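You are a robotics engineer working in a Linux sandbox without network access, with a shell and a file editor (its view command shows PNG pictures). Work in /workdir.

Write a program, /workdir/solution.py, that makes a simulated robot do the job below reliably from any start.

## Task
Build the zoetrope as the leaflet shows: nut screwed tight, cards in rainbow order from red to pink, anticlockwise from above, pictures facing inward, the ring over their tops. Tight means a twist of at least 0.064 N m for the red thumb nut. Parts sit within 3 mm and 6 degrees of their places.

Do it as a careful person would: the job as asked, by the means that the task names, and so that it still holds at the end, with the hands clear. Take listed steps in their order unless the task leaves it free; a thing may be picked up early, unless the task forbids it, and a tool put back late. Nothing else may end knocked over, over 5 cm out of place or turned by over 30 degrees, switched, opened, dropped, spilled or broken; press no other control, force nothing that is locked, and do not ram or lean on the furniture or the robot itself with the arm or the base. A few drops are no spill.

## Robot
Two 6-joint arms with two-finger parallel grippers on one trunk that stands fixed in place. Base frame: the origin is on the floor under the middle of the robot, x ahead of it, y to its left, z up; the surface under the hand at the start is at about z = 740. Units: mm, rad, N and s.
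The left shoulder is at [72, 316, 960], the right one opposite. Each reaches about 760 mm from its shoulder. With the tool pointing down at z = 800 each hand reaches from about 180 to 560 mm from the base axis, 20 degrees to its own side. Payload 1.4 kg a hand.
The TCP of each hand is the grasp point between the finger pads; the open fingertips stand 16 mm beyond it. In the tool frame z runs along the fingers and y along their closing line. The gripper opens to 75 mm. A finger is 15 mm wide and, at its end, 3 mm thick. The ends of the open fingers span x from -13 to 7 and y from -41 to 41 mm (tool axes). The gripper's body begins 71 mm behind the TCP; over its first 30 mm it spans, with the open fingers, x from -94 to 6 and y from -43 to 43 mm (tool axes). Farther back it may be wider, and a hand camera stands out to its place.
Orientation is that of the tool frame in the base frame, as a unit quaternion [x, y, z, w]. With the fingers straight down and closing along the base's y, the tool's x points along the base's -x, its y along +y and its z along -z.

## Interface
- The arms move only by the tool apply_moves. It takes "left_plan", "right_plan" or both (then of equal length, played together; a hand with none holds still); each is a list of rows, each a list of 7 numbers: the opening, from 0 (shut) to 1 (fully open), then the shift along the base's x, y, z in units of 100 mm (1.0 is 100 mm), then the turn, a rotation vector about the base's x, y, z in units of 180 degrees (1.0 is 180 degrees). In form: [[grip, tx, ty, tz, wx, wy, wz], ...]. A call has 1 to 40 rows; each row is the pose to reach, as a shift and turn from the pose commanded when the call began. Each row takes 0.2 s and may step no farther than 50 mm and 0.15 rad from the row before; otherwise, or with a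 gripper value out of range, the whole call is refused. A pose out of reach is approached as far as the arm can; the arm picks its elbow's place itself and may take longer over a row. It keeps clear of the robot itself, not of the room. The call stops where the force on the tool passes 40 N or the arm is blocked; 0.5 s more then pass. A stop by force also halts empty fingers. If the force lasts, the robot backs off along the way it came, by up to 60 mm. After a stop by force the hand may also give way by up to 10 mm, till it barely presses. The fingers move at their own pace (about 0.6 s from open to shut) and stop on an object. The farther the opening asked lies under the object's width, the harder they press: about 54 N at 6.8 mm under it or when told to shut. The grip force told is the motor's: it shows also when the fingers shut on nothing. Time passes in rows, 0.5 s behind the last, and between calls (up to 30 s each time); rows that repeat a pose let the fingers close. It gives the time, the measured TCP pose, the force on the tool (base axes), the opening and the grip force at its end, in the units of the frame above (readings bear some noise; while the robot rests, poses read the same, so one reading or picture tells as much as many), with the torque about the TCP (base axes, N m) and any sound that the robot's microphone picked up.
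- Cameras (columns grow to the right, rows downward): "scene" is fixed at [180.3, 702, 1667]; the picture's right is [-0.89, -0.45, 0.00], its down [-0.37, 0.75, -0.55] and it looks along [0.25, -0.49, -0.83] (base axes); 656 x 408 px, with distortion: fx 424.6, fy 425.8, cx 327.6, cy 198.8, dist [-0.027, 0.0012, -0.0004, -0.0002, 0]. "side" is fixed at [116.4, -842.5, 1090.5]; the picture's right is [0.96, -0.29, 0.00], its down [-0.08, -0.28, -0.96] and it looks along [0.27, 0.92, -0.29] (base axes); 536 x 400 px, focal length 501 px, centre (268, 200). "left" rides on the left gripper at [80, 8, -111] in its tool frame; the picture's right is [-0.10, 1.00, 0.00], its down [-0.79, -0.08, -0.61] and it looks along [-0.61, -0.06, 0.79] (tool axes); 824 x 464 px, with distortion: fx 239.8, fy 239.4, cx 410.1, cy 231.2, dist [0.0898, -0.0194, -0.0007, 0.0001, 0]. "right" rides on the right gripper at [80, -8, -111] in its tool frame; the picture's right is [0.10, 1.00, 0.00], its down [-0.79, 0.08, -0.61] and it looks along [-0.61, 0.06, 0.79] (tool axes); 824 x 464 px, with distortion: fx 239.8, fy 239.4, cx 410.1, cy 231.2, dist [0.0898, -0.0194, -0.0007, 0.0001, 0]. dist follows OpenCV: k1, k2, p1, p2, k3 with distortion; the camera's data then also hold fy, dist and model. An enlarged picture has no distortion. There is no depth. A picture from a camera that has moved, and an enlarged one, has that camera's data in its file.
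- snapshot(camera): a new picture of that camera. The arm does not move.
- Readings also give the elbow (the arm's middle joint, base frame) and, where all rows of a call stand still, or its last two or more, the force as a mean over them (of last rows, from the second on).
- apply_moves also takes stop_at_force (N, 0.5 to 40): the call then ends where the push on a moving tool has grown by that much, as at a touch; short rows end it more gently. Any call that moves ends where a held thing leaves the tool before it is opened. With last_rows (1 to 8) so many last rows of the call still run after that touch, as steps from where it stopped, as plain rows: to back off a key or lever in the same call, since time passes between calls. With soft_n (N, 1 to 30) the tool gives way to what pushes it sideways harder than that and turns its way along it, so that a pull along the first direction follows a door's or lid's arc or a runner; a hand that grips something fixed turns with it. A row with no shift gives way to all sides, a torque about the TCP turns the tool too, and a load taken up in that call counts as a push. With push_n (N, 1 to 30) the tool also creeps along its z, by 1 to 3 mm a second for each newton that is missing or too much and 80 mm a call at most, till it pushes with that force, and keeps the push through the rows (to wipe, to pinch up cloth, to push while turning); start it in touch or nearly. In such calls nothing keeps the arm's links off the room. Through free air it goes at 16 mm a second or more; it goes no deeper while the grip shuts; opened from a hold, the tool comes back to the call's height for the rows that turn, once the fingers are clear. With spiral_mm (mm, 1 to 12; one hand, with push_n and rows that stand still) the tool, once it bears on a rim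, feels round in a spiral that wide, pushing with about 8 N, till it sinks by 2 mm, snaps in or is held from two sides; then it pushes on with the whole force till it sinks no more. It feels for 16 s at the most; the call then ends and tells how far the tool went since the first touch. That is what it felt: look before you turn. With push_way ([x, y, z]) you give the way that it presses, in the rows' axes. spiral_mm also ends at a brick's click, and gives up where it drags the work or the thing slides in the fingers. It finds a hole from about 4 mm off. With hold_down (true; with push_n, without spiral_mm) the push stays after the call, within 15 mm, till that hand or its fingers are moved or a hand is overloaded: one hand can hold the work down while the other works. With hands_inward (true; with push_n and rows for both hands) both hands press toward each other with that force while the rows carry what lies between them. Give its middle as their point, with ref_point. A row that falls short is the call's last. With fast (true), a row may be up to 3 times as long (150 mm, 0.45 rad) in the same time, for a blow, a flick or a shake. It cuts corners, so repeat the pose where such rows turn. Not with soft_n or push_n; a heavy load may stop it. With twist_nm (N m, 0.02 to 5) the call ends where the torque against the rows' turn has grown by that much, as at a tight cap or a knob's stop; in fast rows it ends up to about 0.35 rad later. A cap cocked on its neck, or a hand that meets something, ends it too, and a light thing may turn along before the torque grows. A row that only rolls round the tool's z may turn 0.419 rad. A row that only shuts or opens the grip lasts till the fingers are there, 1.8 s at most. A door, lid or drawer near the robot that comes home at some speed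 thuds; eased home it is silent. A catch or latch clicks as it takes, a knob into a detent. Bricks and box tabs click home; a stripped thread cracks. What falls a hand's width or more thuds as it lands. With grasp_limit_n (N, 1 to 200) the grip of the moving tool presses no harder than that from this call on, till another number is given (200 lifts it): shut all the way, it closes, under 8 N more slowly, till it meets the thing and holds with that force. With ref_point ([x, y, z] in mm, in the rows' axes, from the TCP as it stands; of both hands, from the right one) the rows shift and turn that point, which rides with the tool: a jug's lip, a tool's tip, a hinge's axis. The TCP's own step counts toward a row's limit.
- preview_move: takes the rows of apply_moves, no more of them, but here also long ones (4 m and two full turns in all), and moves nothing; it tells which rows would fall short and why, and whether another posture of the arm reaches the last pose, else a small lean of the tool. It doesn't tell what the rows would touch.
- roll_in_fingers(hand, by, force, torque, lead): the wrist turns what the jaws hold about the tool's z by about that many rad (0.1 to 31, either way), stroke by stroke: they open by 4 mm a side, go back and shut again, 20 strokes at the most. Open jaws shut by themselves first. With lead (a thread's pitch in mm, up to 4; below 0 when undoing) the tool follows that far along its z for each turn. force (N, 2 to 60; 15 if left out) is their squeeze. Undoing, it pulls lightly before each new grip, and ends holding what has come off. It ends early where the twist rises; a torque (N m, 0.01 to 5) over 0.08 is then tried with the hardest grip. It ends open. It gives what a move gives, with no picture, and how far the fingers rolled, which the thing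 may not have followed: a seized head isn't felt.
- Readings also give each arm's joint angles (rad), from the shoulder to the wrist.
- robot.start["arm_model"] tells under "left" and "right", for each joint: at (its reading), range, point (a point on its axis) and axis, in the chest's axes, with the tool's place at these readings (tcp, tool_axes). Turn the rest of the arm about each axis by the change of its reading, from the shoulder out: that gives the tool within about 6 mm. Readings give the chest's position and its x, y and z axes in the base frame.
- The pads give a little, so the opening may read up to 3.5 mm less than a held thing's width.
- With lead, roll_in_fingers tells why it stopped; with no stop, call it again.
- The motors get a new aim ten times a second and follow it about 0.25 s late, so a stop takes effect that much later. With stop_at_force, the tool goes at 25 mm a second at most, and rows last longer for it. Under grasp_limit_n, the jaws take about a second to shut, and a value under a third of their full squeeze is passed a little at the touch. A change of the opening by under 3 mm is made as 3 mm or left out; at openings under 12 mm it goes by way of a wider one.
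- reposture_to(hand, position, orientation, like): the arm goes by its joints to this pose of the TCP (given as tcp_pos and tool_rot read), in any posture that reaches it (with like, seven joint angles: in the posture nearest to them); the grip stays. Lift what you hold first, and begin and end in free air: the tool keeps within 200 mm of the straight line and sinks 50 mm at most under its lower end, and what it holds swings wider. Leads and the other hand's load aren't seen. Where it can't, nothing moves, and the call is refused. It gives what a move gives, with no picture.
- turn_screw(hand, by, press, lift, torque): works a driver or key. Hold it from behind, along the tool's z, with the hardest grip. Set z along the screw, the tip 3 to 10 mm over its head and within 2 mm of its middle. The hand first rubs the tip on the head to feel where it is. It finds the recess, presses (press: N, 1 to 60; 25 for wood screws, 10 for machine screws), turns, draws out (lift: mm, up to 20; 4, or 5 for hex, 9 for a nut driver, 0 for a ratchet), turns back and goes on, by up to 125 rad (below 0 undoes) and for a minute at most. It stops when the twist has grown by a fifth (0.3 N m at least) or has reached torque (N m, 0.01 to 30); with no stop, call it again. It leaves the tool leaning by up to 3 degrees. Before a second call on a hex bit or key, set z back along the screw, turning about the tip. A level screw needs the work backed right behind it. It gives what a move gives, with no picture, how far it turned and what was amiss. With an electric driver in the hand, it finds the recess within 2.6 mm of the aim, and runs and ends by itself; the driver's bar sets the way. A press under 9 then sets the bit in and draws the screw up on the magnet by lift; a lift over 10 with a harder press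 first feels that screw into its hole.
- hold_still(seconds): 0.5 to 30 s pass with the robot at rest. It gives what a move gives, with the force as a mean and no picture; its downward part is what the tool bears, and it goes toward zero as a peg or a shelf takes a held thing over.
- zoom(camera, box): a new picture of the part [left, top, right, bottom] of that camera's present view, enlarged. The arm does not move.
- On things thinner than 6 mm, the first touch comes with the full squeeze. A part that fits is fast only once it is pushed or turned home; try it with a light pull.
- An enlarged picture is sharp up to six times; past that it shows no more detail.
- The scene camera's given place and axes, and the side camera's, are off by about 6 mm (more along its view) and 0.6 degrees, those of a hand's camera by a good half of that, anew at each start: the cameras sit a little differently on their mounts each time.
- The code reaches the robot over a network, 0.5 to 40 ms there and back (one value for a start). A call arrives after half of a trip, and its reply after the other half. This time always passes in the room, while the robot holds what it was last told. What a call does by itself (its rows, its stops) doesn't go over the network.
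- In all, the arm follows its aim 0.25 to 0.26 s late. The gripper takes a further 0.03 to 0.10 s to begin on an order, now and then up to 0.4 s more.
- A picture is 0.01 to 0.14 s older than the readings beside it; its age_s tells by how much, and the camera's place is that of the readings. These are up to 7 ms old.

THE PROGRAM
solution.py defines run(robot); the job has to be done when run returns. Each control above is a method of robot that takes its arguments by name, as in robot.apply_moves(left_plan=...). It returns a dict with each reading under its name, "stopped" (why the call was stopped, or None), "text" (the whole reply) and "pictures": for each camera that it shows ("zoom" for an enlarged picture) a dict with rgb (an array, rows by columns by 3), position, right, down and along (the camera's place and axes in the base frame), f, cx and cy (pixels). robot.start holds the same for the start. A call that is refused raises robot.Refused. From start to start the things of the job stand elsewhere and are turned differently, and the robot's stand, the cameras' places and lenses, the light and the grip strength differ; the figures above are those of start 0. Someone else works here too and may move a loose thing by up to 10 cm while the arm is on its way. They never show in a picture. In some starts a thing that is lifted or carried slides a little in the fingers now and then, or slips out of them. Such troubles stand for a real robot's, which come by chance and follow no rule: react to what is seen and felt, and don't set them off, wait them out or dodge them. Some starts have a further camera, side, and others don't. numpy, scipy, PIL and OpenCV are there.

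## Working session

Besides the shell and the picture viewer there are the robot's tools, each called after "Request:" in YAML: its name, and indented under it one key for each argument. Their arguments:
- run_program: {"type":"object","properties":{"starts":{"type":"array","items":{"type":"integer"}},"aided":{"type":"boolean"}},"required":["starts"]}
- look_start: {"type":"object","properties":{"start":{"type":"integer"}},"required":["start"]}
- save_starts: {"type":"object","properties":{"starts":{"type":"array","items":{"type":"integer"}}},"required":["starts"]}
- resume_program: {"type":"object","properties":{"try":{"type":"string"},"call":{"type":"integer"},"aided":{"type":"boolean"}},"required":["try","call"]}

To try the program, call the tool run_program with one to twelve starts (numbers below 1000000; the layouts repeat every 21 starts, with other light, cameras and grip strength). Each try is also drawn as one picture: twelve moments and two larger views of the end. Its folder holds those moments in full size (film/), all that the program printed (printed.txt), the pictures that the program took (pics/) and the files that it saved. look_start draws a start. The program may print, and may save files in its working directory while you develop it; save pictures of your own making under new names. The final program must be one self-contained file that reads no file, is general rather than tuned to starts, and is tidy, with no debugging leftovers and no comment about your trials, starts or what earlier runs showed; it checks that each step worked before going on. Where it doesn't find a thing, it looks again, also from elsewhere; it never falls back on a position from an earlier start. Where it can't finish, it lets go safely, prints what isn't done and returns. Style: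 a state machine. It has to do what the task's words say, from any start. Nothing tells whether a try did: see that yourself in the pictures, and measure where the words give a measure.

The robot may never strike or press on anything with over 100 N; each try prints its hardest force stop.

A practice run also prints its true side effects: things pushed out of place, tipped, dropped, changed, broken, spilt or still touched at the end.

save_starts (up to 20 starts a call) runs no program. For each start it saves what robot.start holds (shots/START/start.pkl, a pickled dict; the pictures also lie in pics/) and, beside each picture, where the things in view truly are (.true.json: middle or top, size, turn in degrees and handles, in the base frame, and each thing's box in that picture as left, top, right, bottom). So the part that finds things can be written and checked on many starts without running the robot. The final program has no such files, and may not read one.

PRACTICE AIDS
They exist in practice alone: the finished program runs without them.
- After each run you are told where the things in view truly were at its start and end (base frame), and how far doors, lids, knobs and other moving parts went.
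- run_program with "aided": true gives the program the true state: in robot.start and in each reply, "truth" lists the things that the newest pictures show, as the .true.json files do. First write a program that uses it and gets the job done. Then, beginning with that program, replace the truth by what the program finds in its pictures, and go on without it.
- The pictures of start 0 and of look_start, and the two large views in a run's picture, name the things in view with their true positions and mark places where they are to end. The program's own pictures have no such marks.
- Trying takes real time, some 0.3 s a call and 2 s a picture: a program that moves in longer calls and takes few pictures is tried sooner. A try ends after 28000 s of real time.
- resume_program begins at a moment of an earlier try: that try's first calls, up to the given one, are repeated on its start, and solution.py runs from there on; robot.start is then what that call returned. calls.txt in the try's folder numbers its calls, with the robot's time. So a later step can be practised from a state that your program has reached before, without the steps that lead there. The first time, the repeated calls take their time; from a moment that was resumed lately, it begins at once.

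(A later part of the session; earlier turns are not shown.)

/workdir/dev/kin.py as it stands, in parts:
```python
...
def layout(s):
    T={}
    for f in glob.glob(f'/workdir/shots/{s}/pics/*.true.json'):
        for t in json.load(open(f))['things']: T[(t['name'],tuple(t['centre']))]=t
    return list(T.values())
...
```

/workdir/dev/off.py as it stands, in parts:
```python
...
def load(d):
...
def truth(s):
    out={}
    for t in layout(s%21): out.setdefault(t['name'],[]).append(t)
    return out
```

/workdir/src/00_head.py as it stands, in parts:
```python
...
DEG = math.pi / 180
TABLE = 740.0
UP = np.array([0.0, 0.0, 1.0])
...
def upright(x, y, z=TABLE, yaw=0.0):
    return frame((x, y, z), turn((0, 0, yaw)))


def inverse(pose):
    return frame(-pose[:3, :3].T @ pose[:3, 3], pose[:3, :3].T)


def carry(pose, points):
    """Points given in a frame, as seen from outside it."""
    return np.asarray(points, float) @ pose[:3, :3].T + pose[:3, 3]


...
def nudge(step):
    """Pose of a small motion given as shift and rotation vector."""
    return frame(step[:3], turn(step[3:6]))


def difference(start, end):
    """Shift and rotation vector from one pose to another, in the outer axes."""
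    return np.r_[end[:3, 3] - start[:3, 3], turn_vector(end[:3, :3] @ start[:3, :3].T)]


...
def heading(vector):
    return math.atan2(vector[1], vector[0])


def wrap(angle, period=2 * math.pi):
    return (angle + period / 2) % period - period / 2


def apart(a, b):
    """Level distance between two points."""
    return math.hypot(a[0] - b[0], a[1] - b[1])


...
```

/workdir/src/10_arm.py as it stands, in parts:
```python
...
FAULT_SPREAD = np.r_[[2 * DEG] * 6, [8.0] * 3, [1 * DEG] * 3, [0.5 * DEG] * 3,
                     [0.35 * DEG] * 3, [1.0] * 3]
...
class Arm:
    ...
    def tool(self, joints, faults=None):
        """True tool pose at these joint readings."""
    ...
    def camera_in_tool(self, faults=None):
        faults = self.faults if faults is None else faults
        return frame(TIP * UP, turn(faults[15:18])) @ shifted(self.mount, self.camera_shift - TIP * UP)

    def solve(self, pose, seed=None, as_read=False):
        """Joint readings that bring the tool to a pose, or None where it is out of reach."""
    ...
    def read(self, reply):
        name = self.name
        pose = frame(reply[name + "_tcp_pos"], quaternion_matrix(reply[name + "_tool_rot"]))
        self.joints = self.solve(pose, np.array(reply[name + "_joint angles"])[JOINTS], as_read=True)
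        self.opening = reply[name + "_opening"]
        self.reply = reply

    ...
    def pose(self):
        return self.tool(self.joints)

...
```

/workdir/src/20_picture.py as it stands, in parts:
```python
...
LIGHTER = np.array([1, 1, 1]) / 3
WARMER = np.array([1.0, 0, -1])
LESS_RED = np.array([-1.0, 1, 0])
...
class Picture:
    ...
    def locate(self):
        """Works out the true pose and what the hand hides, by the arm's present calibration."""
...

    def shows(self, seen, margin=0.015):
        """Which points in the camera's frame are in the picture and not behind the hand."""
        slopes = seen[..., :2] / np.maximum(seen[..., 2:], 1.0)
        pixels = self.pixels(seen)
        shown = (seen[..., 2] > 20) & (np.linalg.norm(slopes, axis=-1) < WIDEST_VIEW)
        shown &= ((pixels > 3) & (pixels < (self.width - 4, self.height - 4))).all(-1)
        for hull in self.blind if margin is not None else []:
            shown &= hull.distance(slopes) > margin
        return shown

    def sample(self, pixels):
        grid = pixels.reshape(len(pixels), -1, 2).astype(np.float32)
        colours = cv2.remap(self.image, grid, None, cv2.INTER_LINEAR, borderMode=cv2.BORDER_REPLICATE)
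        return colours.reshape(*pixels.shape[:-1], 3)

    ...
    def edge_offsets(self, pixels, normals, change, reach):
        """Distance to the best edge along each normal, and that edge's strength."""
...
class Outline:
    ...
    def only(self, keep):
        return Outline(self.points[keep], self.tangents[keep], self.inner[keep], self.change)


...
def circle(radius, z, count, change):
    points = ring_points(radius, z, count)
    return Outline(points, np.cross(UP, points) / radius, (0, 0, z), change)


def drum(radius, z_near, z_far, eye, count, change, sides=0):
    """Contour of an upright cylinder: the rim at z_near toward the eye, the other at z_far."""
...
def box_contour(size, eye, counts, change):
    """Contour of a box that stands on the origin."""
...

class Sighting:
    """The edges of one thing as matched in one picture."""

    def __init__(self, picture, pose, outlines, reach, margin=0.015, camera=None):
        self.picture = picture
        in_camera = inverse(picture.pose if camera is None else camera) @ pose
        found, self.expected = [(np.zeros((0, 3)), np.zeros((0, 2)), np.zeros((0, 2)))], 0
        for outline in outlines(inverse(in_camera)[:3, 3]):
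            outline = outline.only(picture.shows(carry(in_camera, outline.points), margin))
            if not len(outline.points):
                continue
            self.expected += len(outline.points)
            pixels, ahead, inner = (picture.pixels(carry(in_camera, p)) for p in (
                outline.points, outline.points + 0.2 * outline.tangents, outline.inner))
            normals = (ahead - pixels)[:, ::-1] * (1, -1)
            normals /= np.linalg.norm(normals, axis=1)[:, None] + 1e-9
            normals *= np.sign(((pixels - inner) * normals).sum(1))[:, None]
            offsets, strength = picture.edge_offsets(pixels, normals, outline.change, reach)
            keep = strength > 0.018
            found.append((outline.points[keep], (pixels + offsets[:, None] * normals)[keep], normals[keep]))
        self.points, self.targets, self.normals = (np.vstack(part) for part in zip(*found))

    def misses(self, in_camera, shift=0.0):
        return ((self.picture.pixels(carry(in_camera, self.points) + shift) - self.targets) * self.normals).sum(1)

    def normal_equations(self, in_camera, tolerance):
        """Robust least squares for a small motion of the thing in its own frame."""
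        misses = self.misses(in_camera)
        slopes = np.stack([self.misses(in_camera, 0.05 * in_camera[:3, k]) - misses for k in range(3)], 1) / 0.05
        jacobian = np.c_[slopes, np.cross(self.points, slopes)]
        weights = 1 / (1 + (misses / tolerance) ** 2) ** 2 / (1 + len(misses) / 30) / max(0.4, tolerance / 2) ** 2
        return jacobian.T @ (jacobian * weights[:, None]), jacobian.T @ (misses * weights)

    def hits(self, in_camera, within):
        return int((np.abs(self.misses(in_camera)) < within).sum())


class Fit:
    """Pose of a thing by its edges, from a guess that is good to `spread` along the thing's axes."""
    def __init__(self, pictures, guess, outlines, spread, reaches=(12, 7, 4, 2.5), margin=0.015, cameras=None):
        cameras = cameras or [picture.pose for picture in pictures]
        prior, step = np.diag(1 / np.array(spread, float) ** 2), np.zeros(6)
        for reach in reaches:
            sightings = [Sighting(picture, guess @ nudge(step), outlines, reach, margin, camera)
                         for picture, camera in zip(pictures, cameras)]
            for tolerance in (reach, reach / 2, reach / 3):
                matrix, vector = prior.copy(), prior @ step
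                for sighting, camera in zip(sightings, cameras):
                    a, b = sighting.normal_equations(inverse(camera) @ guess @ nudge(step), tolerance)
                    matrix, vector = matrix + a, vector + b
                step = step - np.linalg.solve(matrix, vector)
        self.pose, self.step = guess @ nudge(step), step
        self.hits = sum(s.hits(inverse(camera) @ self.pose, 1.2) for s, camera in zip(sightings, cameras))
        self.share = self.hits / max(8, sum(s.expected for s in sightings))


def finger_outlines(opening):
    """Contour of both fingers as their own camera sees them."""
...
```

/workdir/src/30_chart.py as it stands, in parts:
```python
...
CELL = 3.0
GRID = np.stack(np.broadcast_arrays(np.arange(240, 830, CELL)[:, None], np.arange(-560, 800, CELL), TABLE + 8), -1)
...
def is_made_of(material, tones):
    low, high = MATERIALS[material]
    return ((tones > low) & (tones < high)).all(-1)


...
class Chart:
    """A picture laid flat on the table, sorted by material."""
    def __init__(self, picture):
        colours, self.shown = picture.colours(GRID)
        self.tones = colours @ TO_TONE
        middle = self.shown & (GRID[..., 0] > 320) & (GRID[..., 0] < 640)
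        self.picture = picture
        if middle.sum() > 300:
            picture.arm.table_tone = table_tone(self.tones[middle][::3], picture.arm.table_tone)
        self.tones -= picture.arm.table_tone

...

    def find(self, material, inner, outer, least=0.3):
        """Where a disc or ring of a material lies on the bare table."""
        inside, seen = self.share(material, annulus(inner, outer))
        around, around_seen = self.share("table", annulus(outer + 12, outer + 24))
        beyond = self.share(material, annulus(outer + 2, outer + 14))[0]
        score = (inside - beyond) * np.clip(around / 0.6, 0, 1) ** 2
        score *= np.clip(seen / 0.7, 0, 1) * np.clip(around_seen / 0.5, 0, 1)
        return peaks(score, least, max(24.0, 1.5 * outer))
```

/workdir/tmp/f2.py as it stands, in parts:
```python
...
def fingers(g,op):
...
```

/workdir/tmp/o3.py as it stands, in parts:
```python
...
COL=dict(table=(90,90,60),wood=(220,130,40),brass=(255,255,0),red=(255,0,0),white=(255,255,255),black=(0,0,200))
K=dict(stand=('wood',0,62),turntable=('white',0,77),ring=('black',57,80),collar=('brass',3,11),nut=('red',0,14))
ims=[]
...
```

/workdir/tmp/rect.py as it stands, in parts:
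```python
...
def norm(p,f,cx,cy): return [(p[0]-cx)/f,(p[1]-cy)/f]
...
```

View /workdir/tmp/m.png

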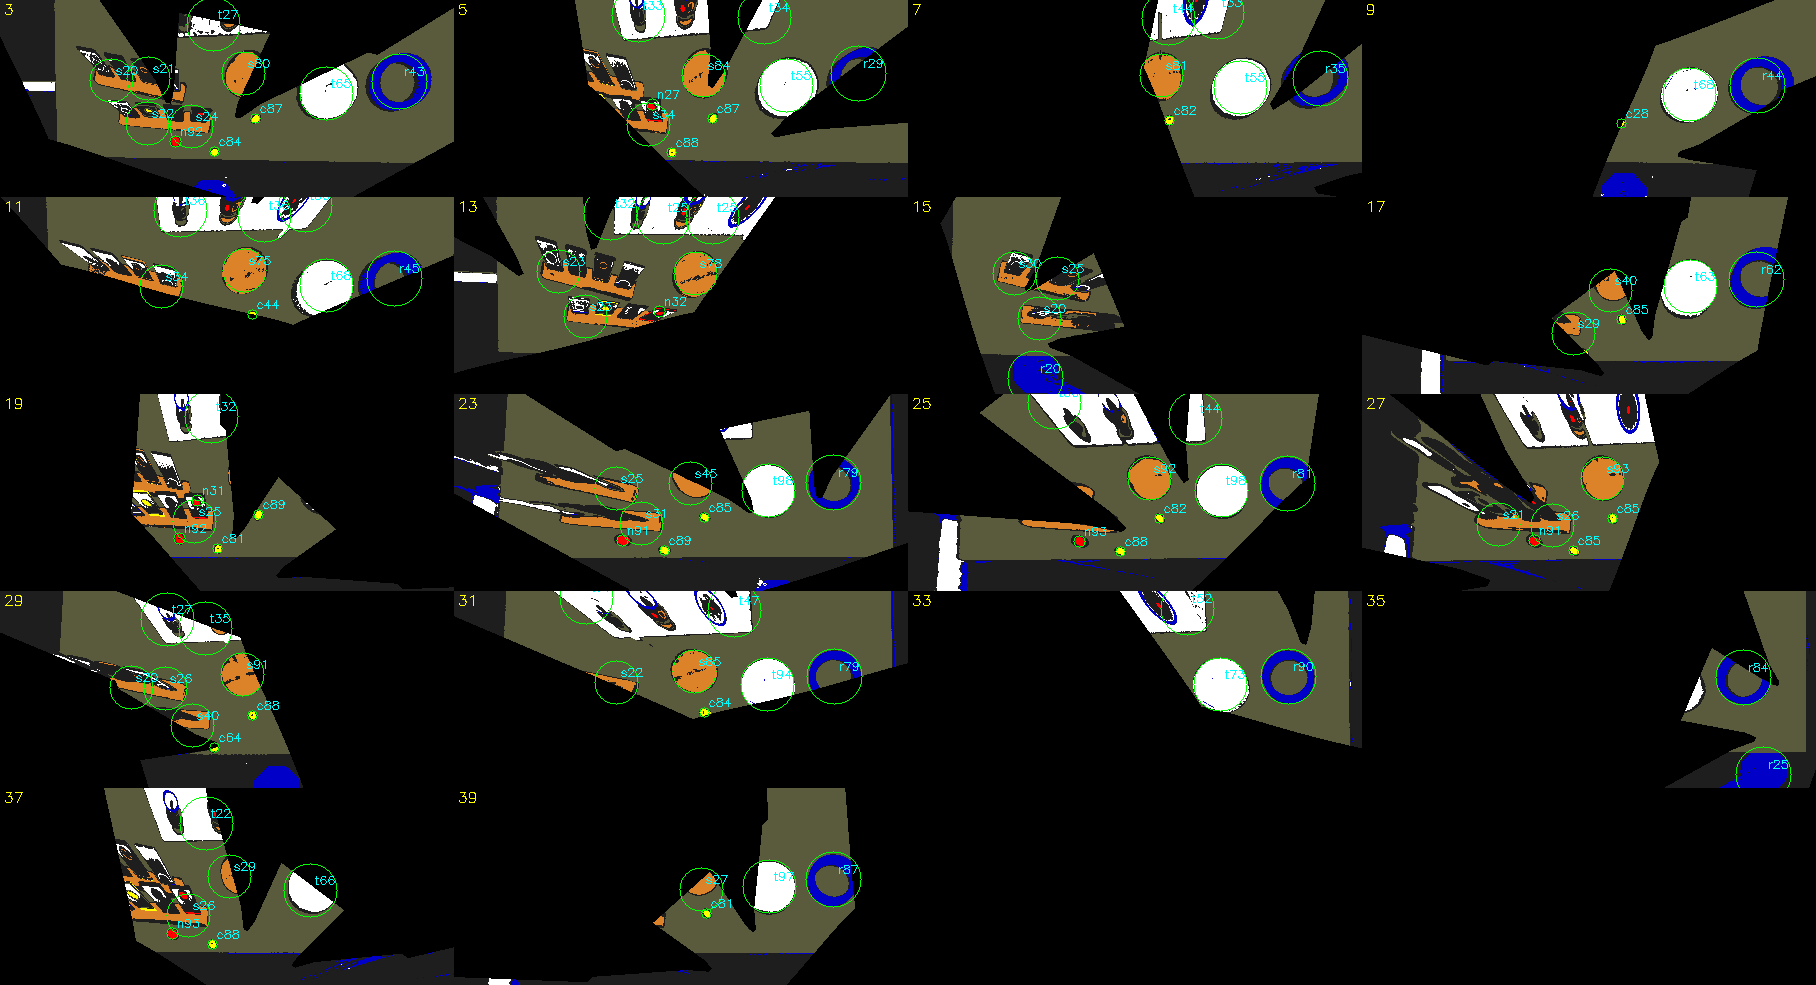

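```bash
cd /workdir && python3 - <<'E'
s=open('src/20_picture.py').read()
old=s[s.index("class Sighting:"):s.index("    def misses(self")]
new='''class Sighting:
    """Points of one thing, and the lines in one picture on which they were seen."""

    def __init__(self, picture, points, targets, normals, expected=0):
        self.picture, self.expected = picture, expected
        self.points, self.targets, self.normals = points, targets, normals

    @classmethod
    def of_edges(cls, picture, in_camera, outlines, reach, margin=0.015):
        found, expected = [(np.zeros((0, 3)), np.zeros((0, 2)), np.zeros((0, 2)))], 0
        for outline in outlines(inverse(in_camera)[:3, 3]):
            outline = outline.only(picture.shows(carry(in_camera, outline.points), margin))
            if not len(outline.points):
                continue
            expected += len(outline.points)
            pixels, ahead, inner = (picture.pixels(carry(in_camera, p)) for p in (
                outline.points, outline.points + 0.2 * outline.tangents, outline.inner))
            normals = (ahead - pixels)[:, ::-1] * (1, -1)
            normals /= np.linalg.norm(normals, axis=1)[:, None] + 1e-9
            normals *= np.sign(((pixels - inner) * normals).sum(1))[:, None]
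            offsets, strength = picture.edge_offsets(pixels, normals, outline.change, reach)
            keep = strength > 0.018
            found.append((outline.points[keep], (pixels + offsets[:, None] * normals)[keep], normals[keep]))
        return cls(picture, *(np.vstack(part) for part in zip(*found)), expected)

    @classmethod
    def of_middle(cls, picture, pixel):
        return cls(picture, np.array([8 * UP] * 2), np.array([pixel] * 2), np.eye(2))

'''
s=s.replace(old,new)
s=s.replace("""            sightings = [Sighting(picture, guess @ nudge(step), outlines, reach, margin, camera)
""","""            sightings = [Sighting.of_edges(picture, inverse(camera) @ guess @ nudge(step), outlines, reach, margin)
""")
s=s.replace('''    def shows(self, seen''','''    def pixel_of(self, point):
        return self.pixels(carry(inverse(self.pose), point))

    def on_table(self, pixel, z=TABLE + 8):
        """The point at a height that shows at a pixel."""
        slopes = np.zeros(2)
        for _ in range(20):
            slopes += (pixel - self.pixels(np.r_[slopes, 1] * 100)) / self.focal * 0.8
        ray = self.pose[:3, :3] @ np.r_[slopes, 1]
        return self.pose[:3, 3] + ray * (z - self.pose[2, 3]) / min(ray[2], -0.05)

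    def shows(self, seen''')
open('src/20_picture.py','w').write(s)
E
cat > src/25_shapes.py <<'E'
# ---------------------------------------------------------------- the parts' shapes
# Each part's frame has its origin under its middle and z up.

SLOT_APOTHEM, SLOT_LENGTH, SLOT_WIDTH, DISC_TOP = 67.1, 46.6, 3.2, 18.0
RACK_SIZE = (270.0, 50.0, 18.0)
CARD_WIDTH, CARD_THICKNESS, CARD_HEIGHT = 46.0, 2.5, 85.0


def stand_outlines(eye):
    return [drum(61.7, 1, 12.5, eye, 48, -WARMER)]


def turntable_outlines(eye):
    return [drum(77, 0.5, 17.5, eye, 48, WARMER)]


def ring_outlines(eye):
    return [drum(79.5, 0.5, 15.5, eye, 48, LIGHTER), drum(57, 15.5, 0.5, eye, 32, -LIGHTER)]


def collar_outlines(eye):
    return [drum(11, 0.5, 11.5, eye, 16, -WARMER)]


def nut_outlines(eye):
    return [drum(13.7, 4, 13.5, eye, 16, LESS_RED)]


def rack_outlines(eye):
    return [box_contour(RACK_SIZE, eye, (16, 4, 2), -WARMER)]


class Kind:
    def __init__(self, material, inner, outer, height, outlines):
        self.material, self.inner, self.outer, self.height = material, inner, outer, height
        self.outlines = outlines


KINDS = {
    "stand": Kind("wood", 0, 62, 115, stand_outlines),
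    "turntable": Kind("white", 0, 77, 40, turntable_outlines),
    "ring": Kind("black", 57, 80, 16, ring_outlines),
    "collar": Kind("brass", 3, 11, 12, collar_outlines),
    "nut": Kind("red", 0, 14, 14, nut_outlines),
    "rack": Kind("wood", 0, 137, 18, rack_outlines),
}


class Thing:
    def __init__(self, kind, pose):
        self.name, self.kind, self.pose = kind, KINDS[kind], pose

    @property
    def place(self):
        return self.pose[:3, 3]
E
cat > src/40_calibration.py <<'E'
# ---------------------------------------------------------------- calibration

# How far a single view may stray from the calibrated arm.
VIEW_SPREAD = np.r_[[0.7] * 3, [0.15 * DEG] * 3]


def into_frame(pose):
    """Matrix that turns a small motion of a frame into one of a frame at `pose` within it."""
    rotation, skew = pose[:3, :3].T, np.cross(np.eye(3), pose[:3, 3])
    return np.block([[rotation, -rotation @ skew], [np.zeros((3, 3)), rotation]])


class Adjustment:
    """Fits both arms' faults and the things' places on the table to many pictures at once."""

    def __init__(self, arms, pictures):
        self.arms, self.pictures = arms, pictures
        self.strays = np.zeros((len(pictures), 6))
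        self.slopes = [self.fault_slopes(picture) for picture in pictures]

    @staticmethod
    def camera(picture, faults=None):
        return picture.arm.tool(picture.joints, faults) @ picture.arm.camera_in_tool(faults)

    def fault_slopes(self, picture):
        back, size = inverse(self.camera(picture)), FAULT_SPREAD * 0.01
        moved = [back @ self.camera(picture, picture.arm.faults + change) for change in np.diag(size)]
        return np.array([difference(np.eye(4), pose) for pose in moved]).T / size

    def relocate(self):
        for picture, stray in zip(self.pictures, self.strays):
            picture.locate()
            picture.pose = picture.pose @ nudge(stray)

    def improve(self, things, sightings, tolerance):
        """One step of robust least squares on sightings given as (picture, thing, sighting)."""
        count = len(FAULT_SPREAD)
        spread = np.r_[np.tile(FAULT_SPREAD, 2), np.tile(VIEW_SPREAD, len(self.pictures)),
                       np.tile((100, 100, 1), len(things))]
        state = np.r_[self.arms[0].faults, self.arms[1].faults, self.strays.ravel(), np.zeros(3 * len(things))]
        matrix, vector = np.diag(1 / spread ** 2), state / spread ** 2
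        first_thing = 2 * count + self.strays.size
        for view, index, sighting in sightings:
            picture = self.pictures[view]
            in_camera = inverse(picture.pose) @ things[index].pose
            a, b = sighting.normal_equations(in_camera, tolerance)
            by_camera = -into_frame(in_camera)
            slopes = np.c_[by_camera @ self.slopes[view], by_camera, np.eye(6)[:, [0, 1, 5]]]
            terms = np.r_[self.arms.index(picture.arm) * count + np.arange(count),
                          2 * count + 6 * view + np.arange(6), first_thing + 3 * index + np.arange(3)]
            matrix[np.ix_(terms, terms)] += slopes.T @ a @ slopes
            vector[terms] += slopes.T @ b
        state = state - np.linalg.solve(matrix, vector)
        self.arms[0].faults, self.arms[1].faults = state[:count], state[count:2 * count]
        self.strays = state[2 * count:first_thing].reshape(-1, 6)
        for thing, (x, y, yaw) in zip(things, state[first_thing:].reshape(-1, 3)):
            thing.pose = thing.pose @ upright(x, y, 0, yaw)
        self.relocate()

    def fit_edges(self, things, reaches):
        """Tells, for each thing, how many of its edge points were met."""
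        for reach in reaches:
            sightings = []
            for (view, picture), (index, thing) in itertools.product(enumerate(self.pictures), enumerate(things)):
                sighting = Sighting.of_edges(picture, inverse(picture.pose) @ thing.pose, thing.kind.outlines, reach)
                if len(sighting.points) >= max(6, 0.4 * sighting.expected):
                    sightings.append((view, index, sighting))
            for tolerance in (reach / 1.5, reach / 3):
                self.improve(things, sightings, tolerance)
        hits = np.zeros(len(things))
        for view, index, sighting in sightings:
            hits[index] += sighting.hits(inverse(self.pictures[view].pose) @ things[index].pose, 1.0)
        self.sightings = sightings
        return hits


def clusters(spots, radius):
    """Middles and weights of the groups among (place, score) pairs, the best first."""
    spots, groups = list(spots), []
    while spots:
        places, weights = np.array([p for p, _ in spots]), np.array([s for _, s in spots]) ** 3
        near = np.linalg.norm(places[:, None] - places, axis=-1) < radius
        members = near[np.argmax(near @ weights)]
        groups.append((np.average(places[members], 0, weights[members]), weights[members].sum()))
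        spots = [spot for spot, taken in zip(spots, members) if not taken]
    return groups


def find_racks(charts, stand):
    """Poses of the two long wooden bars."""
    wood = sum(is_made_of("wood", chart.tones) * chart.shown * chart.steepness for chart in charts)
    bare = sum(is_made_of("table", chart.tones) * chart.shown * chart.steepness for chart in charts)
    evidence = ((wood - bare) / (wood + bare + 0.05)).astype(np.float32)
    evidence[np.linalg.norm(GRID - stand.place, axis=-1) < 75] = -1
    span = np.arange(-54, 55) * CELL
    angles, scores = np.arange(0, 180, 3) * DEG, []
    for angle in angles:
        along = np.abs(span[:, None] * math.cos(angle) + span * math.sin(angle))
        across = np.abs(span * math.cos(angle) - span[:, None] * math.sin(angle))
        inside, rim = (along < 135) & (across < 25), (along < 155) & (across < 40)
        kernel = (inside * 2.0 - rim) / inside.sum()
        scores.append(cv2.filter2D(evidence, -1, kernel.astype(np.float32), borderType=cv2.BORDER_CONSTANT))
    best, turned = np.max(scores, 0), np.argmax(scores, 0)
    racks = []
    while len(racks) < 2 and best.max() > 0.5:
        index = np.unravel_index(best.argmax(), best.shape)
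        racks.append(Thing("rack", upright(*GRID[index][:2], TABLE, angles[turned[index]])))
        racks[-1].score = best.max()
        local = np.abs(carry(inverse(racks[-1].pose), GRID))
        best[(local[..., 0] < 220) & (local[..., 1] < 50)] = 0
    return racks


def calibrate(arms, pictures):
    """Calibrates both arms on the things that the pictures show, and returns those things."""
    adjustment = Adjustment(arms, pictures)
    charts = [Chart(picture) for picture in pictures]
    things, sightings = [], []
    for name in ("stand", "turntable", "ring", "nut"):
        spots = [(view, *spot) for view, chart in enumerate(charts) for spot in chart.find(KINDS[name], 0.4)[:1]]
        for middle, _ in clusters([spot[1:] for spot in spots], 90)[:1]:
            sightings += [(view, len(things), Sighting.of_middle(pictures[view], pictures[view].pixel_of(place)))
                          for view, place, _ in spots if apart(place, middle) < 130]
            things.append(Thing(name, upright(*middle[:2])))
    for tolerance in (40, 25, 15, 10, 7, 5, 4):
        adjustment.improve(things, sightings, tolerance)
    adjustment.fit_edges(things, (14, 9, 6))
    charts, things = [Chart(picture) for picture in pictures], []
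    for name, count in (("stand", 1), ("turntable", 1), ("ring", 1), ("nut", 1), ("collar", 2)):
        spots = [spot for chart in charts for spot in chart.find(KINDS[name], 0.55)]
        groups = clusters(spots, 20)
        things += [Thing(name, upright(*middle[:2])) for middle, _ in groups[:count]]
        calibrate.log[name] = [round(w, 1) for _, w in groups]
    if things and things[0].name == "stand":
        things += find_racks(charts, things[0])
    hits = adjustment.fit_edges(things, (8, 5, 3, 2))
    calibrate.adjustment = adjustment
    return [thing for thing, count in zip(things, hits) if count >= 12]
calibrate.log={}


def calibrate_fingers(arm, picture):
    """Finds where the camera sits against the fingers."""
    fit = Fit([picture], np.eye(4), finger_outlines(picture.opening), [3.0] * 3 + [1e-4] * 3,
              (24, 14, 8, 4, 2.5), None, [arm.camera_in_tool()])
    if fit.share > 0.4:
        arm.camera_shift = arm.camera_shift - fit.pose[:3, 3]
    return fit
E
python3 - <<'E'
s=open('/workdir/src/30_chart.py').read()
s=s.replace('''    def find(self, material, inner, outer, least=0.3):
        """Where a disc or ring of a material lies on the bare table."""
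''','''    def find(self, kind, least):
        """Where a round thing lies on the bare table."""
        material, inner, outer = kind.material, kind.inner, kind.outer
''')
s=s.replace("        self.picture = picture\n","        rays = picture.pose[:3, 3] - GRID\n        self.steepness = (rays[..., 2] / np.linalg.norm(rays, axis=-1)) ** 4\n")
open('/workdir/src/30_chart.py','w').write(s)
E
cat > tmp/o4.py <<'E'
exec(open('/workdir/dev/off.py').read())
NAMES=dict(stand='spindle stand',turntable='slotted turntable',ring='black rim ring',nut='red thumb nut',collar='brass collar',rack='card rack')
for d in sys.argv[1:]:
    s=int(d.split('start')[1])
    arms,pics,log=load(d); t0=time.time()
    for p in pics.values():
        if p.zoom:
            f=calibrate_fingers(p.arm,p); print('  fingers',p.arm.name,p.arm.camera_shift,round(f.share,2))
    P=[p for p in pics.values() if not p.zoom]
    for p in P: p.locate()
    things=calibrate(list(arms.values()),P)
    print(d,'%.1fs'%(time.time()-t0),calibrate.log,[round(t.score,2) for t in things if t.name=='rack'])
    T=truth(s)
    out=[]
    for t in things:
        c=min(T[NAMES[t.name]],key=lambda q:apart(q['centre'],t.place))
        out.append('%s %s'%(t.name,(t.place[:2]-c['centre'][:2]).round(1))+(' yaw %.1f'%(wrap(heading(t.pose[:,0])-c['yaw']*DEG,math.pi)/DEG) if t.name=='rack' else ''))
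    print('  ',' | '.join(out))
    A=calibrate.adjustment
    m=np.concatenate([sg.misses(inverse(P[v].pose)@things[i].pose) for v,i,sg in A.sightings]) if len(things)==8 else np.zeros(1)
    print('   med miss %.2f px, strays rms'%np.median(np.abs(m)),np.sqrt((A.strays**2).mean(0))/np.r_[1,1,1,DEG,DEG,DEG])
    for a in arms.values(): print('   ',a.name,(a.faults/FAULT_SPREAD).round(1))
E
python3 tmp/o4.py runs/009_start{0,3,11,13,17,18}
```

```text
  fingers left [-2.39 -1.6  -2.73] 0.96
  fingers right [ 2.15 -2.09 -5.31] 0.92
runs/009_start0 7.9s {'stand': [np.float64(5.8)], 'turntable': [np.float64(4.8)], 'ring': [np.float64(4.5)], 'nut': [np.float64(8.9)], 'collar': [np.float64(6.7), np.float64(6.2)]} [np.float32(1.17), np.float32(1.14)]
   stand [-3.  -4.8] | ring [-10.3  -7. ] | collar [-2.2 -4.6] | rack [ 0.8 -5.3] yaw -1.2 | rack [ 0.2 -0.7] yaw -1.2
   med miss 0.00 px, strays rms [0.23 0.27 0.27 0.08 0.05 0.05]
    left [ 0.3  0.4 -0.1 -0.1 -0.2 -0.8 -0.1  0.1  0.6 -0.1 -0.3 -0.2  0.1  0.8  0.8 -0.6 -0.1  0.1 -0.3 -0.  -0.7]
    right [ 0.2  0.5  0.1  0.9  1.1 -1.1  0.  -0.2  0.4 -0.2 -0.8  0.1  0.   1.3  1.1  0.3  0.  -0.1  0.7 -0.2 -0.8]
  fingers left [ 0.77 -0.6  -4.04] 0.74
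  fingers right [ 0.03 -3.09  3.96] 0.71
runs/009_start3 7.5s {'stand': [np.float64(6.2)], 'turntable': [np.float64(8.3)], 'ring': [np.float64(5.4)], 'nut': [np.float64(8.1)], 'collar': [np.float64(5.9), np.float64(5.3)]} [np.float32(1.45), np.float32(1.38)]
   stand [11.3 -5.7] | turntable [ 9.3 -6.6] | ring [ 5.4 -7.8] | collar [15.9 -8. ] | collar [10.8 -6.8] | rack [14.9 -1.2] yaw -1.4 | rack [16.1 -3.8] yaw -1.2
   med miss 0.00 px, strays rms [0.36 0.16 0.27 0.06 0.09 0.07]
    left [ 0.3  0.7 -0.8 -1.5 -0.3 -2.9 -0.4 -0.2  0.3 -0.2 -0.5 -0.1 -0.1  0.7  0.5  0.1  1.   0.5  0.9  0.1 -0.2]
    right [-0.3  0.7 -0.4 -0.3 -0.4 -1.2  0.2 -0.2  0.1 -0.1 -1.2 -0.2 -0.4  0.7  0.6 -0.5  0.7 -0.   0.3 -0.7 -0.2]
  fingers left [-0.94 -1.32 -1.22] 0.72
  fingers right [ 3.18 -1.05 -3.13] 0.56
runs/009_start11 7.6s {'stand': [np.float64(5.8)], 'turntable': [np.float64(3.8)], 'ring': [np.float64(6.8)], 'nut': [np.float64(5.5)], 'collar': [np.float64(6.9), np.float64(5.8)]} [np.float32(1.4), np.float32(1.09)]
   ring [ 4.2 -3.2] | nut [ 6.3 -1.8] | collar [ 6.1 -0.9] | collar [6.  0.4] | rack [6.2 2.2] yaw 0.3 | rack [ 237.8 -118.7] yaw 18.8
   med miss 0.00 px, strays rms [0.24 0.23 0.23 0.08 0.07 0.04]
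    left [ 0.2  0.5 -0.3 -0.7  0.  -0.9 -0.1  0.4  0.4 -0.2 -0.8 -0.1  0.6  0.8  0.6 -0.8 -0.5  0.1  0.3  0.1 -0.2]
    right [-0.1  0.5 -0.3 -0.1 -0.3  0.8  0.3 -0.4  0.9 -0.1 -0.5 -0.   0.2  1.   0.9 -0.1 -0.1  0.3  1.  -0.6 -0.5]
  fingers left [-0.46  1.03 -3.09] 0.68
  fingers right [ 1.79 -2.71 -2.92] 0.53
runs/009_start13 8.0s {'stand': [np.float64(6.2)], 'turntable': [np.float64(8.5), np.float64(0.2)], 'ring': [np.float64(6.2)], 'nut': [np.float64(4.6)], 'collar': [np.float64(7.4), np.float64(4.6)]} [np.float32(1.33), np.float32(1.27)]
   stand [-2.3  9.6] | ring [5.  5.2] | collar [-1.8  7.6] | collar [-5.5  5.4] | rack [-6.5  8.5] yaw 0.5 | rack [-7.9 11. ] yaw 0.8
   med miss 0.00 px, strays rms [0.25 0.22 0.32 0.08 0.1  0.07]
    left [-0.1  0.7 -0.1  0.9  0.5  0.9  0.3  0.5  1.  -0.6 -0.5  0.1  0.4  1.1  0.9 -0.2  1.  -0.3  0.   0.4 -0.3]
    right [ 0.5  0.1 -0.1 -0.5  0.5  0.2 -0.1 -0.3  0.9 -0.1 -0.1  0.3  0.4  0.9  0.7 -0.1 -0.4  0.2  0.8 -0.7 -0.6]
  fingers left [-3.61 -1.15  5.14] 0.62
  fingers right [0. 0. 0.] 0.24
runs/009_start17 7.9s {'stand': [np.float64(6.8)], 'turntable': [np.float64(3.5)], 'ring': [np.float64(7.4)], 'nut': [np.float64(9.4)], 'collar': [np.float64(6.6), np.float64(5.5)]} [np.float32(1.35), np.float32(1.1)]
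   ring [ -6.9 -21.2] | collar [  4.1 -13. ] | collar [  8.2 -20.3] | rack [ 21.7 -10.1] yaw -2.7 | rack [231.8 -38. ] yaw 16.2
   med miss 0.00 px, strays rms [0.33 0.33 0.28 0.1  0.1  0.1 ]
    left [ 1.2  0.6 -0.7 -1.8  1.1 -0.1 -0.5  0.3  1.  -0.3 -0.1 -0.6  0.3  0.6  0.6  0.2  0.2 -0.   0.4  0.2 -0.4]
    right [-0.9  1.2  0.2  1.5 -0.3 -0.1  1.3 -0.4  1.5 -0.5 -0.4 -0.4 -0.8  0.9  0.7 -0.4 -0.2  0.2 -4.1 -1.  -0.4]
  fingers left [1.18 2.23 6.44] 0.53
  fingers right [-3.09 -2.4   2.79] 0.71
runs/009_start18 7.9s {'stand': [np.float64(5.0)], 'turntable': [np.float64(4.7), np.float64(0.2)], 'ring': [np.float64(8.4)], 'nut': [np.float64(8.0)], 'collar': [np.float64(7.5), np.float64(6.6)]} [np.float32(1.36), np.float32(1.24)]
   stand [-13.4  29.3] | ring [ 4.6 19.9] | nut [-2.7 19. ] | collar [-8.4 22.9] | collar [-10.6  19.3] | rack [-19.6  22.4] yaw 2.3 | rack [-18.4  26.4] yaw 2.1
   med miss 0.00 px, strays rms [0.29 0.27 0.29 0.11 0.07 0.07]
    left [-0.7  0.5  0.4  2.4  0.9  0.4  1.2  0.3  1.1  0.2 -0.5  0.4  0.6  1.5  1.1 -0.3  0.7 -0.3  0.9  0.8 -1. ]
    right [ 1.   0.3 -0.8 -1.   0.4 -0.8 -0.8  0.4  0.6 -0.2 -0.1  0.5 -0.1  0.5  0.7 -0.2  0.  -0.1  1.4 -0.2 -0.5]
```

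```bash
cd /workdir && cat >> dev/off.py <<'E'
def overlay(p,items,scale=2,crop=None,gain=1.3,margin=0.015,reach=3,camera=None):
    """items: list of (pose, outlines)"""
    im=np.clip(p.image*gain,0,255).astype(np.uint8); im=cv2.resize(im,None,fx=scale,fy=scale,interpolation=cv2.INTER_CUBIC)
    allp=[]
    for pose,ol in items:
        ic=inverse(p.pose if camera is None else camera)@pose
        for o in ol(inverse(ic)[:3,3]):
            seen=carry(ic,o.points); px=p.pixels(seen)[p.shows(seen,margin)]; allp.append(px)
            for u in px: cv2.circle(im,tuple(((u+.5)*scale*16-8).round().astype(int)),20,(0,255,0),-1,cv2.LINE_AA,4)
        if reach:
            sg=Sighting.of_edges(p,ic,ol,reach,margin)
            for u in sg.targets: cv2.circle(im,tuple(((u+.5)*scale*16-8).round().astype(int)),14,(255,0,255),-1,cv2.LINE_AA,4)
    if crop:
        px=np.vstack(allp)
        if len(px):
            lo=np.maximum(0,(px.min(0)-crop)*scale).astype(int); hi=((px.max(0)+crop)*scale).astype(int); im=im[lo[1]:hi[1],lo[0]:hi[0]]
    return im
def tile(ims,cols,path='/workdir/tmp/m.png',size=None):
    if size: ims=[cv2.resize(i,None,fx=min(size[0]/i.shape[1],size[1]/i.shape[0]),fy=min(size[0]/i.shape[1],size[1]/i.shape[0]),interpolation=cv2.INTER_AREA) for i in ims]
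    h=max(i.shape[0] for i in ims); w=max(i.shape[1] for i in ims)
    ims=[np.pad(i,((0,h-i.shape[0]),(0,w-i.shape[1]),(0,0))) for i in ims]
    while len(ims)%cols: ims.append(ims[0]*0)
    cv2.imwrite(path,np.vstack([np.hstack(ims[i:i+cols]) for i in range(0,len(ims),cols)])[...,::-1])
E
sed -i 's/    calibrate.adjustment = adjustment/    calibrate.adjustment = adjustment; calibrate.all = things; calibrate.log["hits"]=hits/; s/round(w, 1) for/round(float(w), 1) for/' src/40_calibration.py
cat > tmp/o5.py <<'E'
exec(open('/workdir/dev/off.py').read())
arms,pics,log=load(sys.argv[1])
for p in pics.values():
    if p.zoom: f=calibrate_fingers(p.arm,p)
P=[p for p in pics.values() if not p.zoom]
for p in P: p.locate()
calibrate(list(arms.values()),P); print(calibrate.log)
tile([overlay(pics[int(n)],[(t.pose,t.kind.outlines) for t in calibrate.all],2,crop=10) for n in sys.argv[2].split(',')],2,size=(950,520))
E
python3 tmp/o5.py runs/009_start13 3,11,25,31
```

```text
{'stand': [6.2], 'turntable': [8.5, 0.2], 'ring': [6.2], 'nut': [4.6], 'collar': [7.4, 4.6], 'hits': array([219.,   0.,  26.,   1.,  53.,  21., 209., 148.])}
```

View /workdir/tmp/m.png

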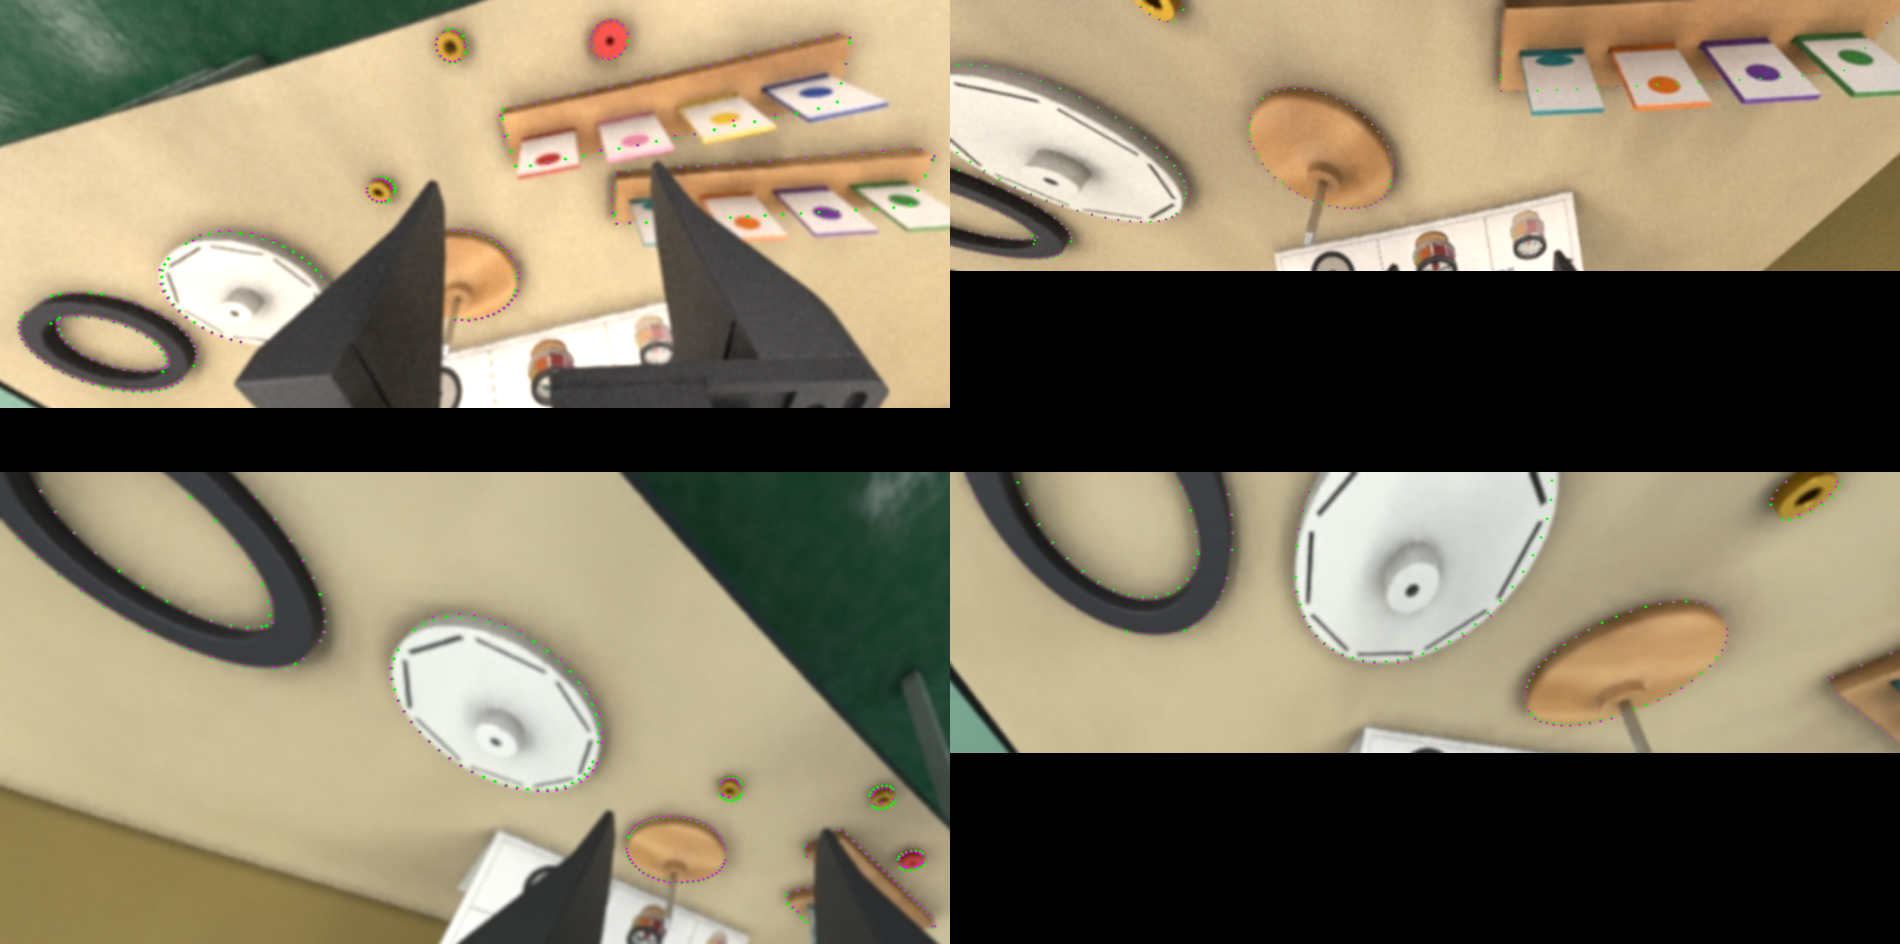

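```bash
cd /workdir && cat > tmp/o6.py <<'E'
exec(open('/workdir/dev/off.py').read())
arms,pics,log=load(sys.argv[1])
for p in pics.values():
    if p.zoom: f=calibrate_fingers(p.arm,p)
P=[p for p in pics.values() if not p.zoom]
for p in P: p.locate()
calibrate(list(arms.values()),P)
pl=np.arange(-6,6.1,1)
for a in arms.values():
  for t in calibrate.all[:5]:
    acc=[]
    for p in P:
        if p.arm is not a: continue
        ic=inverse(p.pose)@t.pose
        o=t.kind.outlines(inverse(ic)[:3,3])[0]; o=o.only(p.shows(carry(ic,o.points)))
        if len(o.points)<8: continue
        pixels, ahead, inner = (p.pixels(carry(ic, q)) for q in (o.points, o.points + 0.2 * o.tangents, o.inner))
        n=(ahead-pixels)[:,::-1]*(1,-1); n/=np.linalg.norm(n,axis=1)[:,None]; n*=np.sign(((pixels-inner)*n).sum(1))[:,None]
        pr=p.sample(pixels[:,None]+pl[None,:,None]*n[:,None]); acc.append(pr)
    pr=np.vstack(acc)
    print(a.name,t.name,len(pr)); print('   lum',np.median(pr.mean(-1),0).round(0)); print('   sig',np.median(np.log(pr+10)@o.change,0))
E
python3 tmp/o6.py runs/009_start13; python3 -c "
import sys; sys.path.insert(0,'dev')
from kin import *
S={}
for s in range(20):
    for t in layout(s): S.setdefault(t['name'],set()).add(tuple(t['size']))
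print(S)"
```

```text
left stand 200
   lum [123. 120. 117. 111. 106. 101.  98. 101. 111. 118. 122. 126. 129.]
   sig [-0.67 -0.67 -0.68 -0.69 -0.68 -0.65 -0.58 -0.49 -0.41 -0.38 -0.36 -0.36 -0.36]
left turntable 248
   lum [178. 167. 155. 152. 158. 161. 153. 136. 125. 122. 124. 124. 127.]
   sig [0.11 0.11 0.11 0.12 0.13 0.17 0.21 0.26 0.31 0.33 0.35 0.35 0.35]
left ring 183
   lum [ 49.  49.  46.  45.  49.  65.  95. 119. 129. 132. 134. 138. 141.]
   sig [4.08 4.07 4.02 4.01 4.08 4.32 4.65 4.85 4.93 4.95 4.96 4.98 5.  ]
left nut 32
   lum [ 99.  99.  99.  99.  96.  95.  99. 104. 108. 111. 113. 116. 119.]
   sig [-0.96 -0.98 -0.97 -0.95 -0.87 -0.7  -0.48 -0.29 -0.19 -0.15 -0.14 -0.13 -0.13]
left collar 74
   lum [ 87.  83.  79.  79.  87.  93. 101. 115. 124. 130. 134. 138. 140.]
   sig [-1.21 -1.21 -1.24 -1.2  -1.09 -0.85 -0.59 -0.44 -0.38 -0.36 -0.36 -0.35 -0.35]
right stand 222
   lum [112. 111. 107. 104.  98.  95.  93.  96. 104. 109. 113. 116. 118.]
   sig [-0.6  -0.6  -0.61 -0.61 -0.59 -0.55 -0.47 -0.38 -0.32 -0.29 -0.28 -0.27 -0.27]
right turntable 235
   lum [152. 147. 140. 139. 145. 146. 135. 119. 108. 108. 111. 115. 117.]
   sig [0.02 0.02 0.02 0.03 0.04 0.07 0.12 0.17 0.22 0.25 0.26 0.26 0.26]
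right ring 204
   lum [ 45.  44.  43.  44.  48.  61.  81.  96. 103. 107. 111. 114. 118.]
   sig [4.   3.98 3.97 3.98 4.05 4.27 4.51 4.66 4.72 4.76 4.79 4.82 4.84]
right nut 64
   lum [ 74.  74.  70.  65.  66.  67.  73.  82.  87.  93.  98. 101. 103.]
   sig [-0.91 -0.91 -0.91 -0.89 -0.78 -0.57 -0.36 -0.21 -0.12 -0.09 -0.08 -0.08 -0.08]
right collar 92
   lum [ 73.  75.  76.  80.  82.  86.  94. 102. 106. 113. 116. 118. 121.]
   sig [-1.13 -1.1  -1.08 -1.   -0.88 -0.67 -0.45 -0.33 -0.29 -0.27 -0.27 -0.26 -0.26]
{'spindle stand': {(124.0, 124.0, 115.0)}, 'brass collar': {(22.0, 21.0, 12.0)}, 'slotted turntable': {(154.0, 154.0, 40.0)}, 'red picture card': {(46.0, 3.0, 85.0)}, 'orange picture card': {(46.0, 3.0, 85.0)}, 'yellow picture card': {(46.0, 3.0, 85.0)}, 'green picture card': {(46.0, 3.0, 85.0)}, 'teal picture card': {(46.0, 3.0, 85.0)}, 'blue picture card': {(46.0, 3.0, 85.0)}, 'purple picture card': {(46.0, 3.0, 85.0)}, 'pink picture card': {(46.0, 3.0, 85.0)}, 'black rim ring': {(159.0, 159.0, 16.0)}, 'red thumb nut': {(28.0, 28.0, 14.0)}, 'card rack': {(270.0, 50.0, 18.0)}}
```

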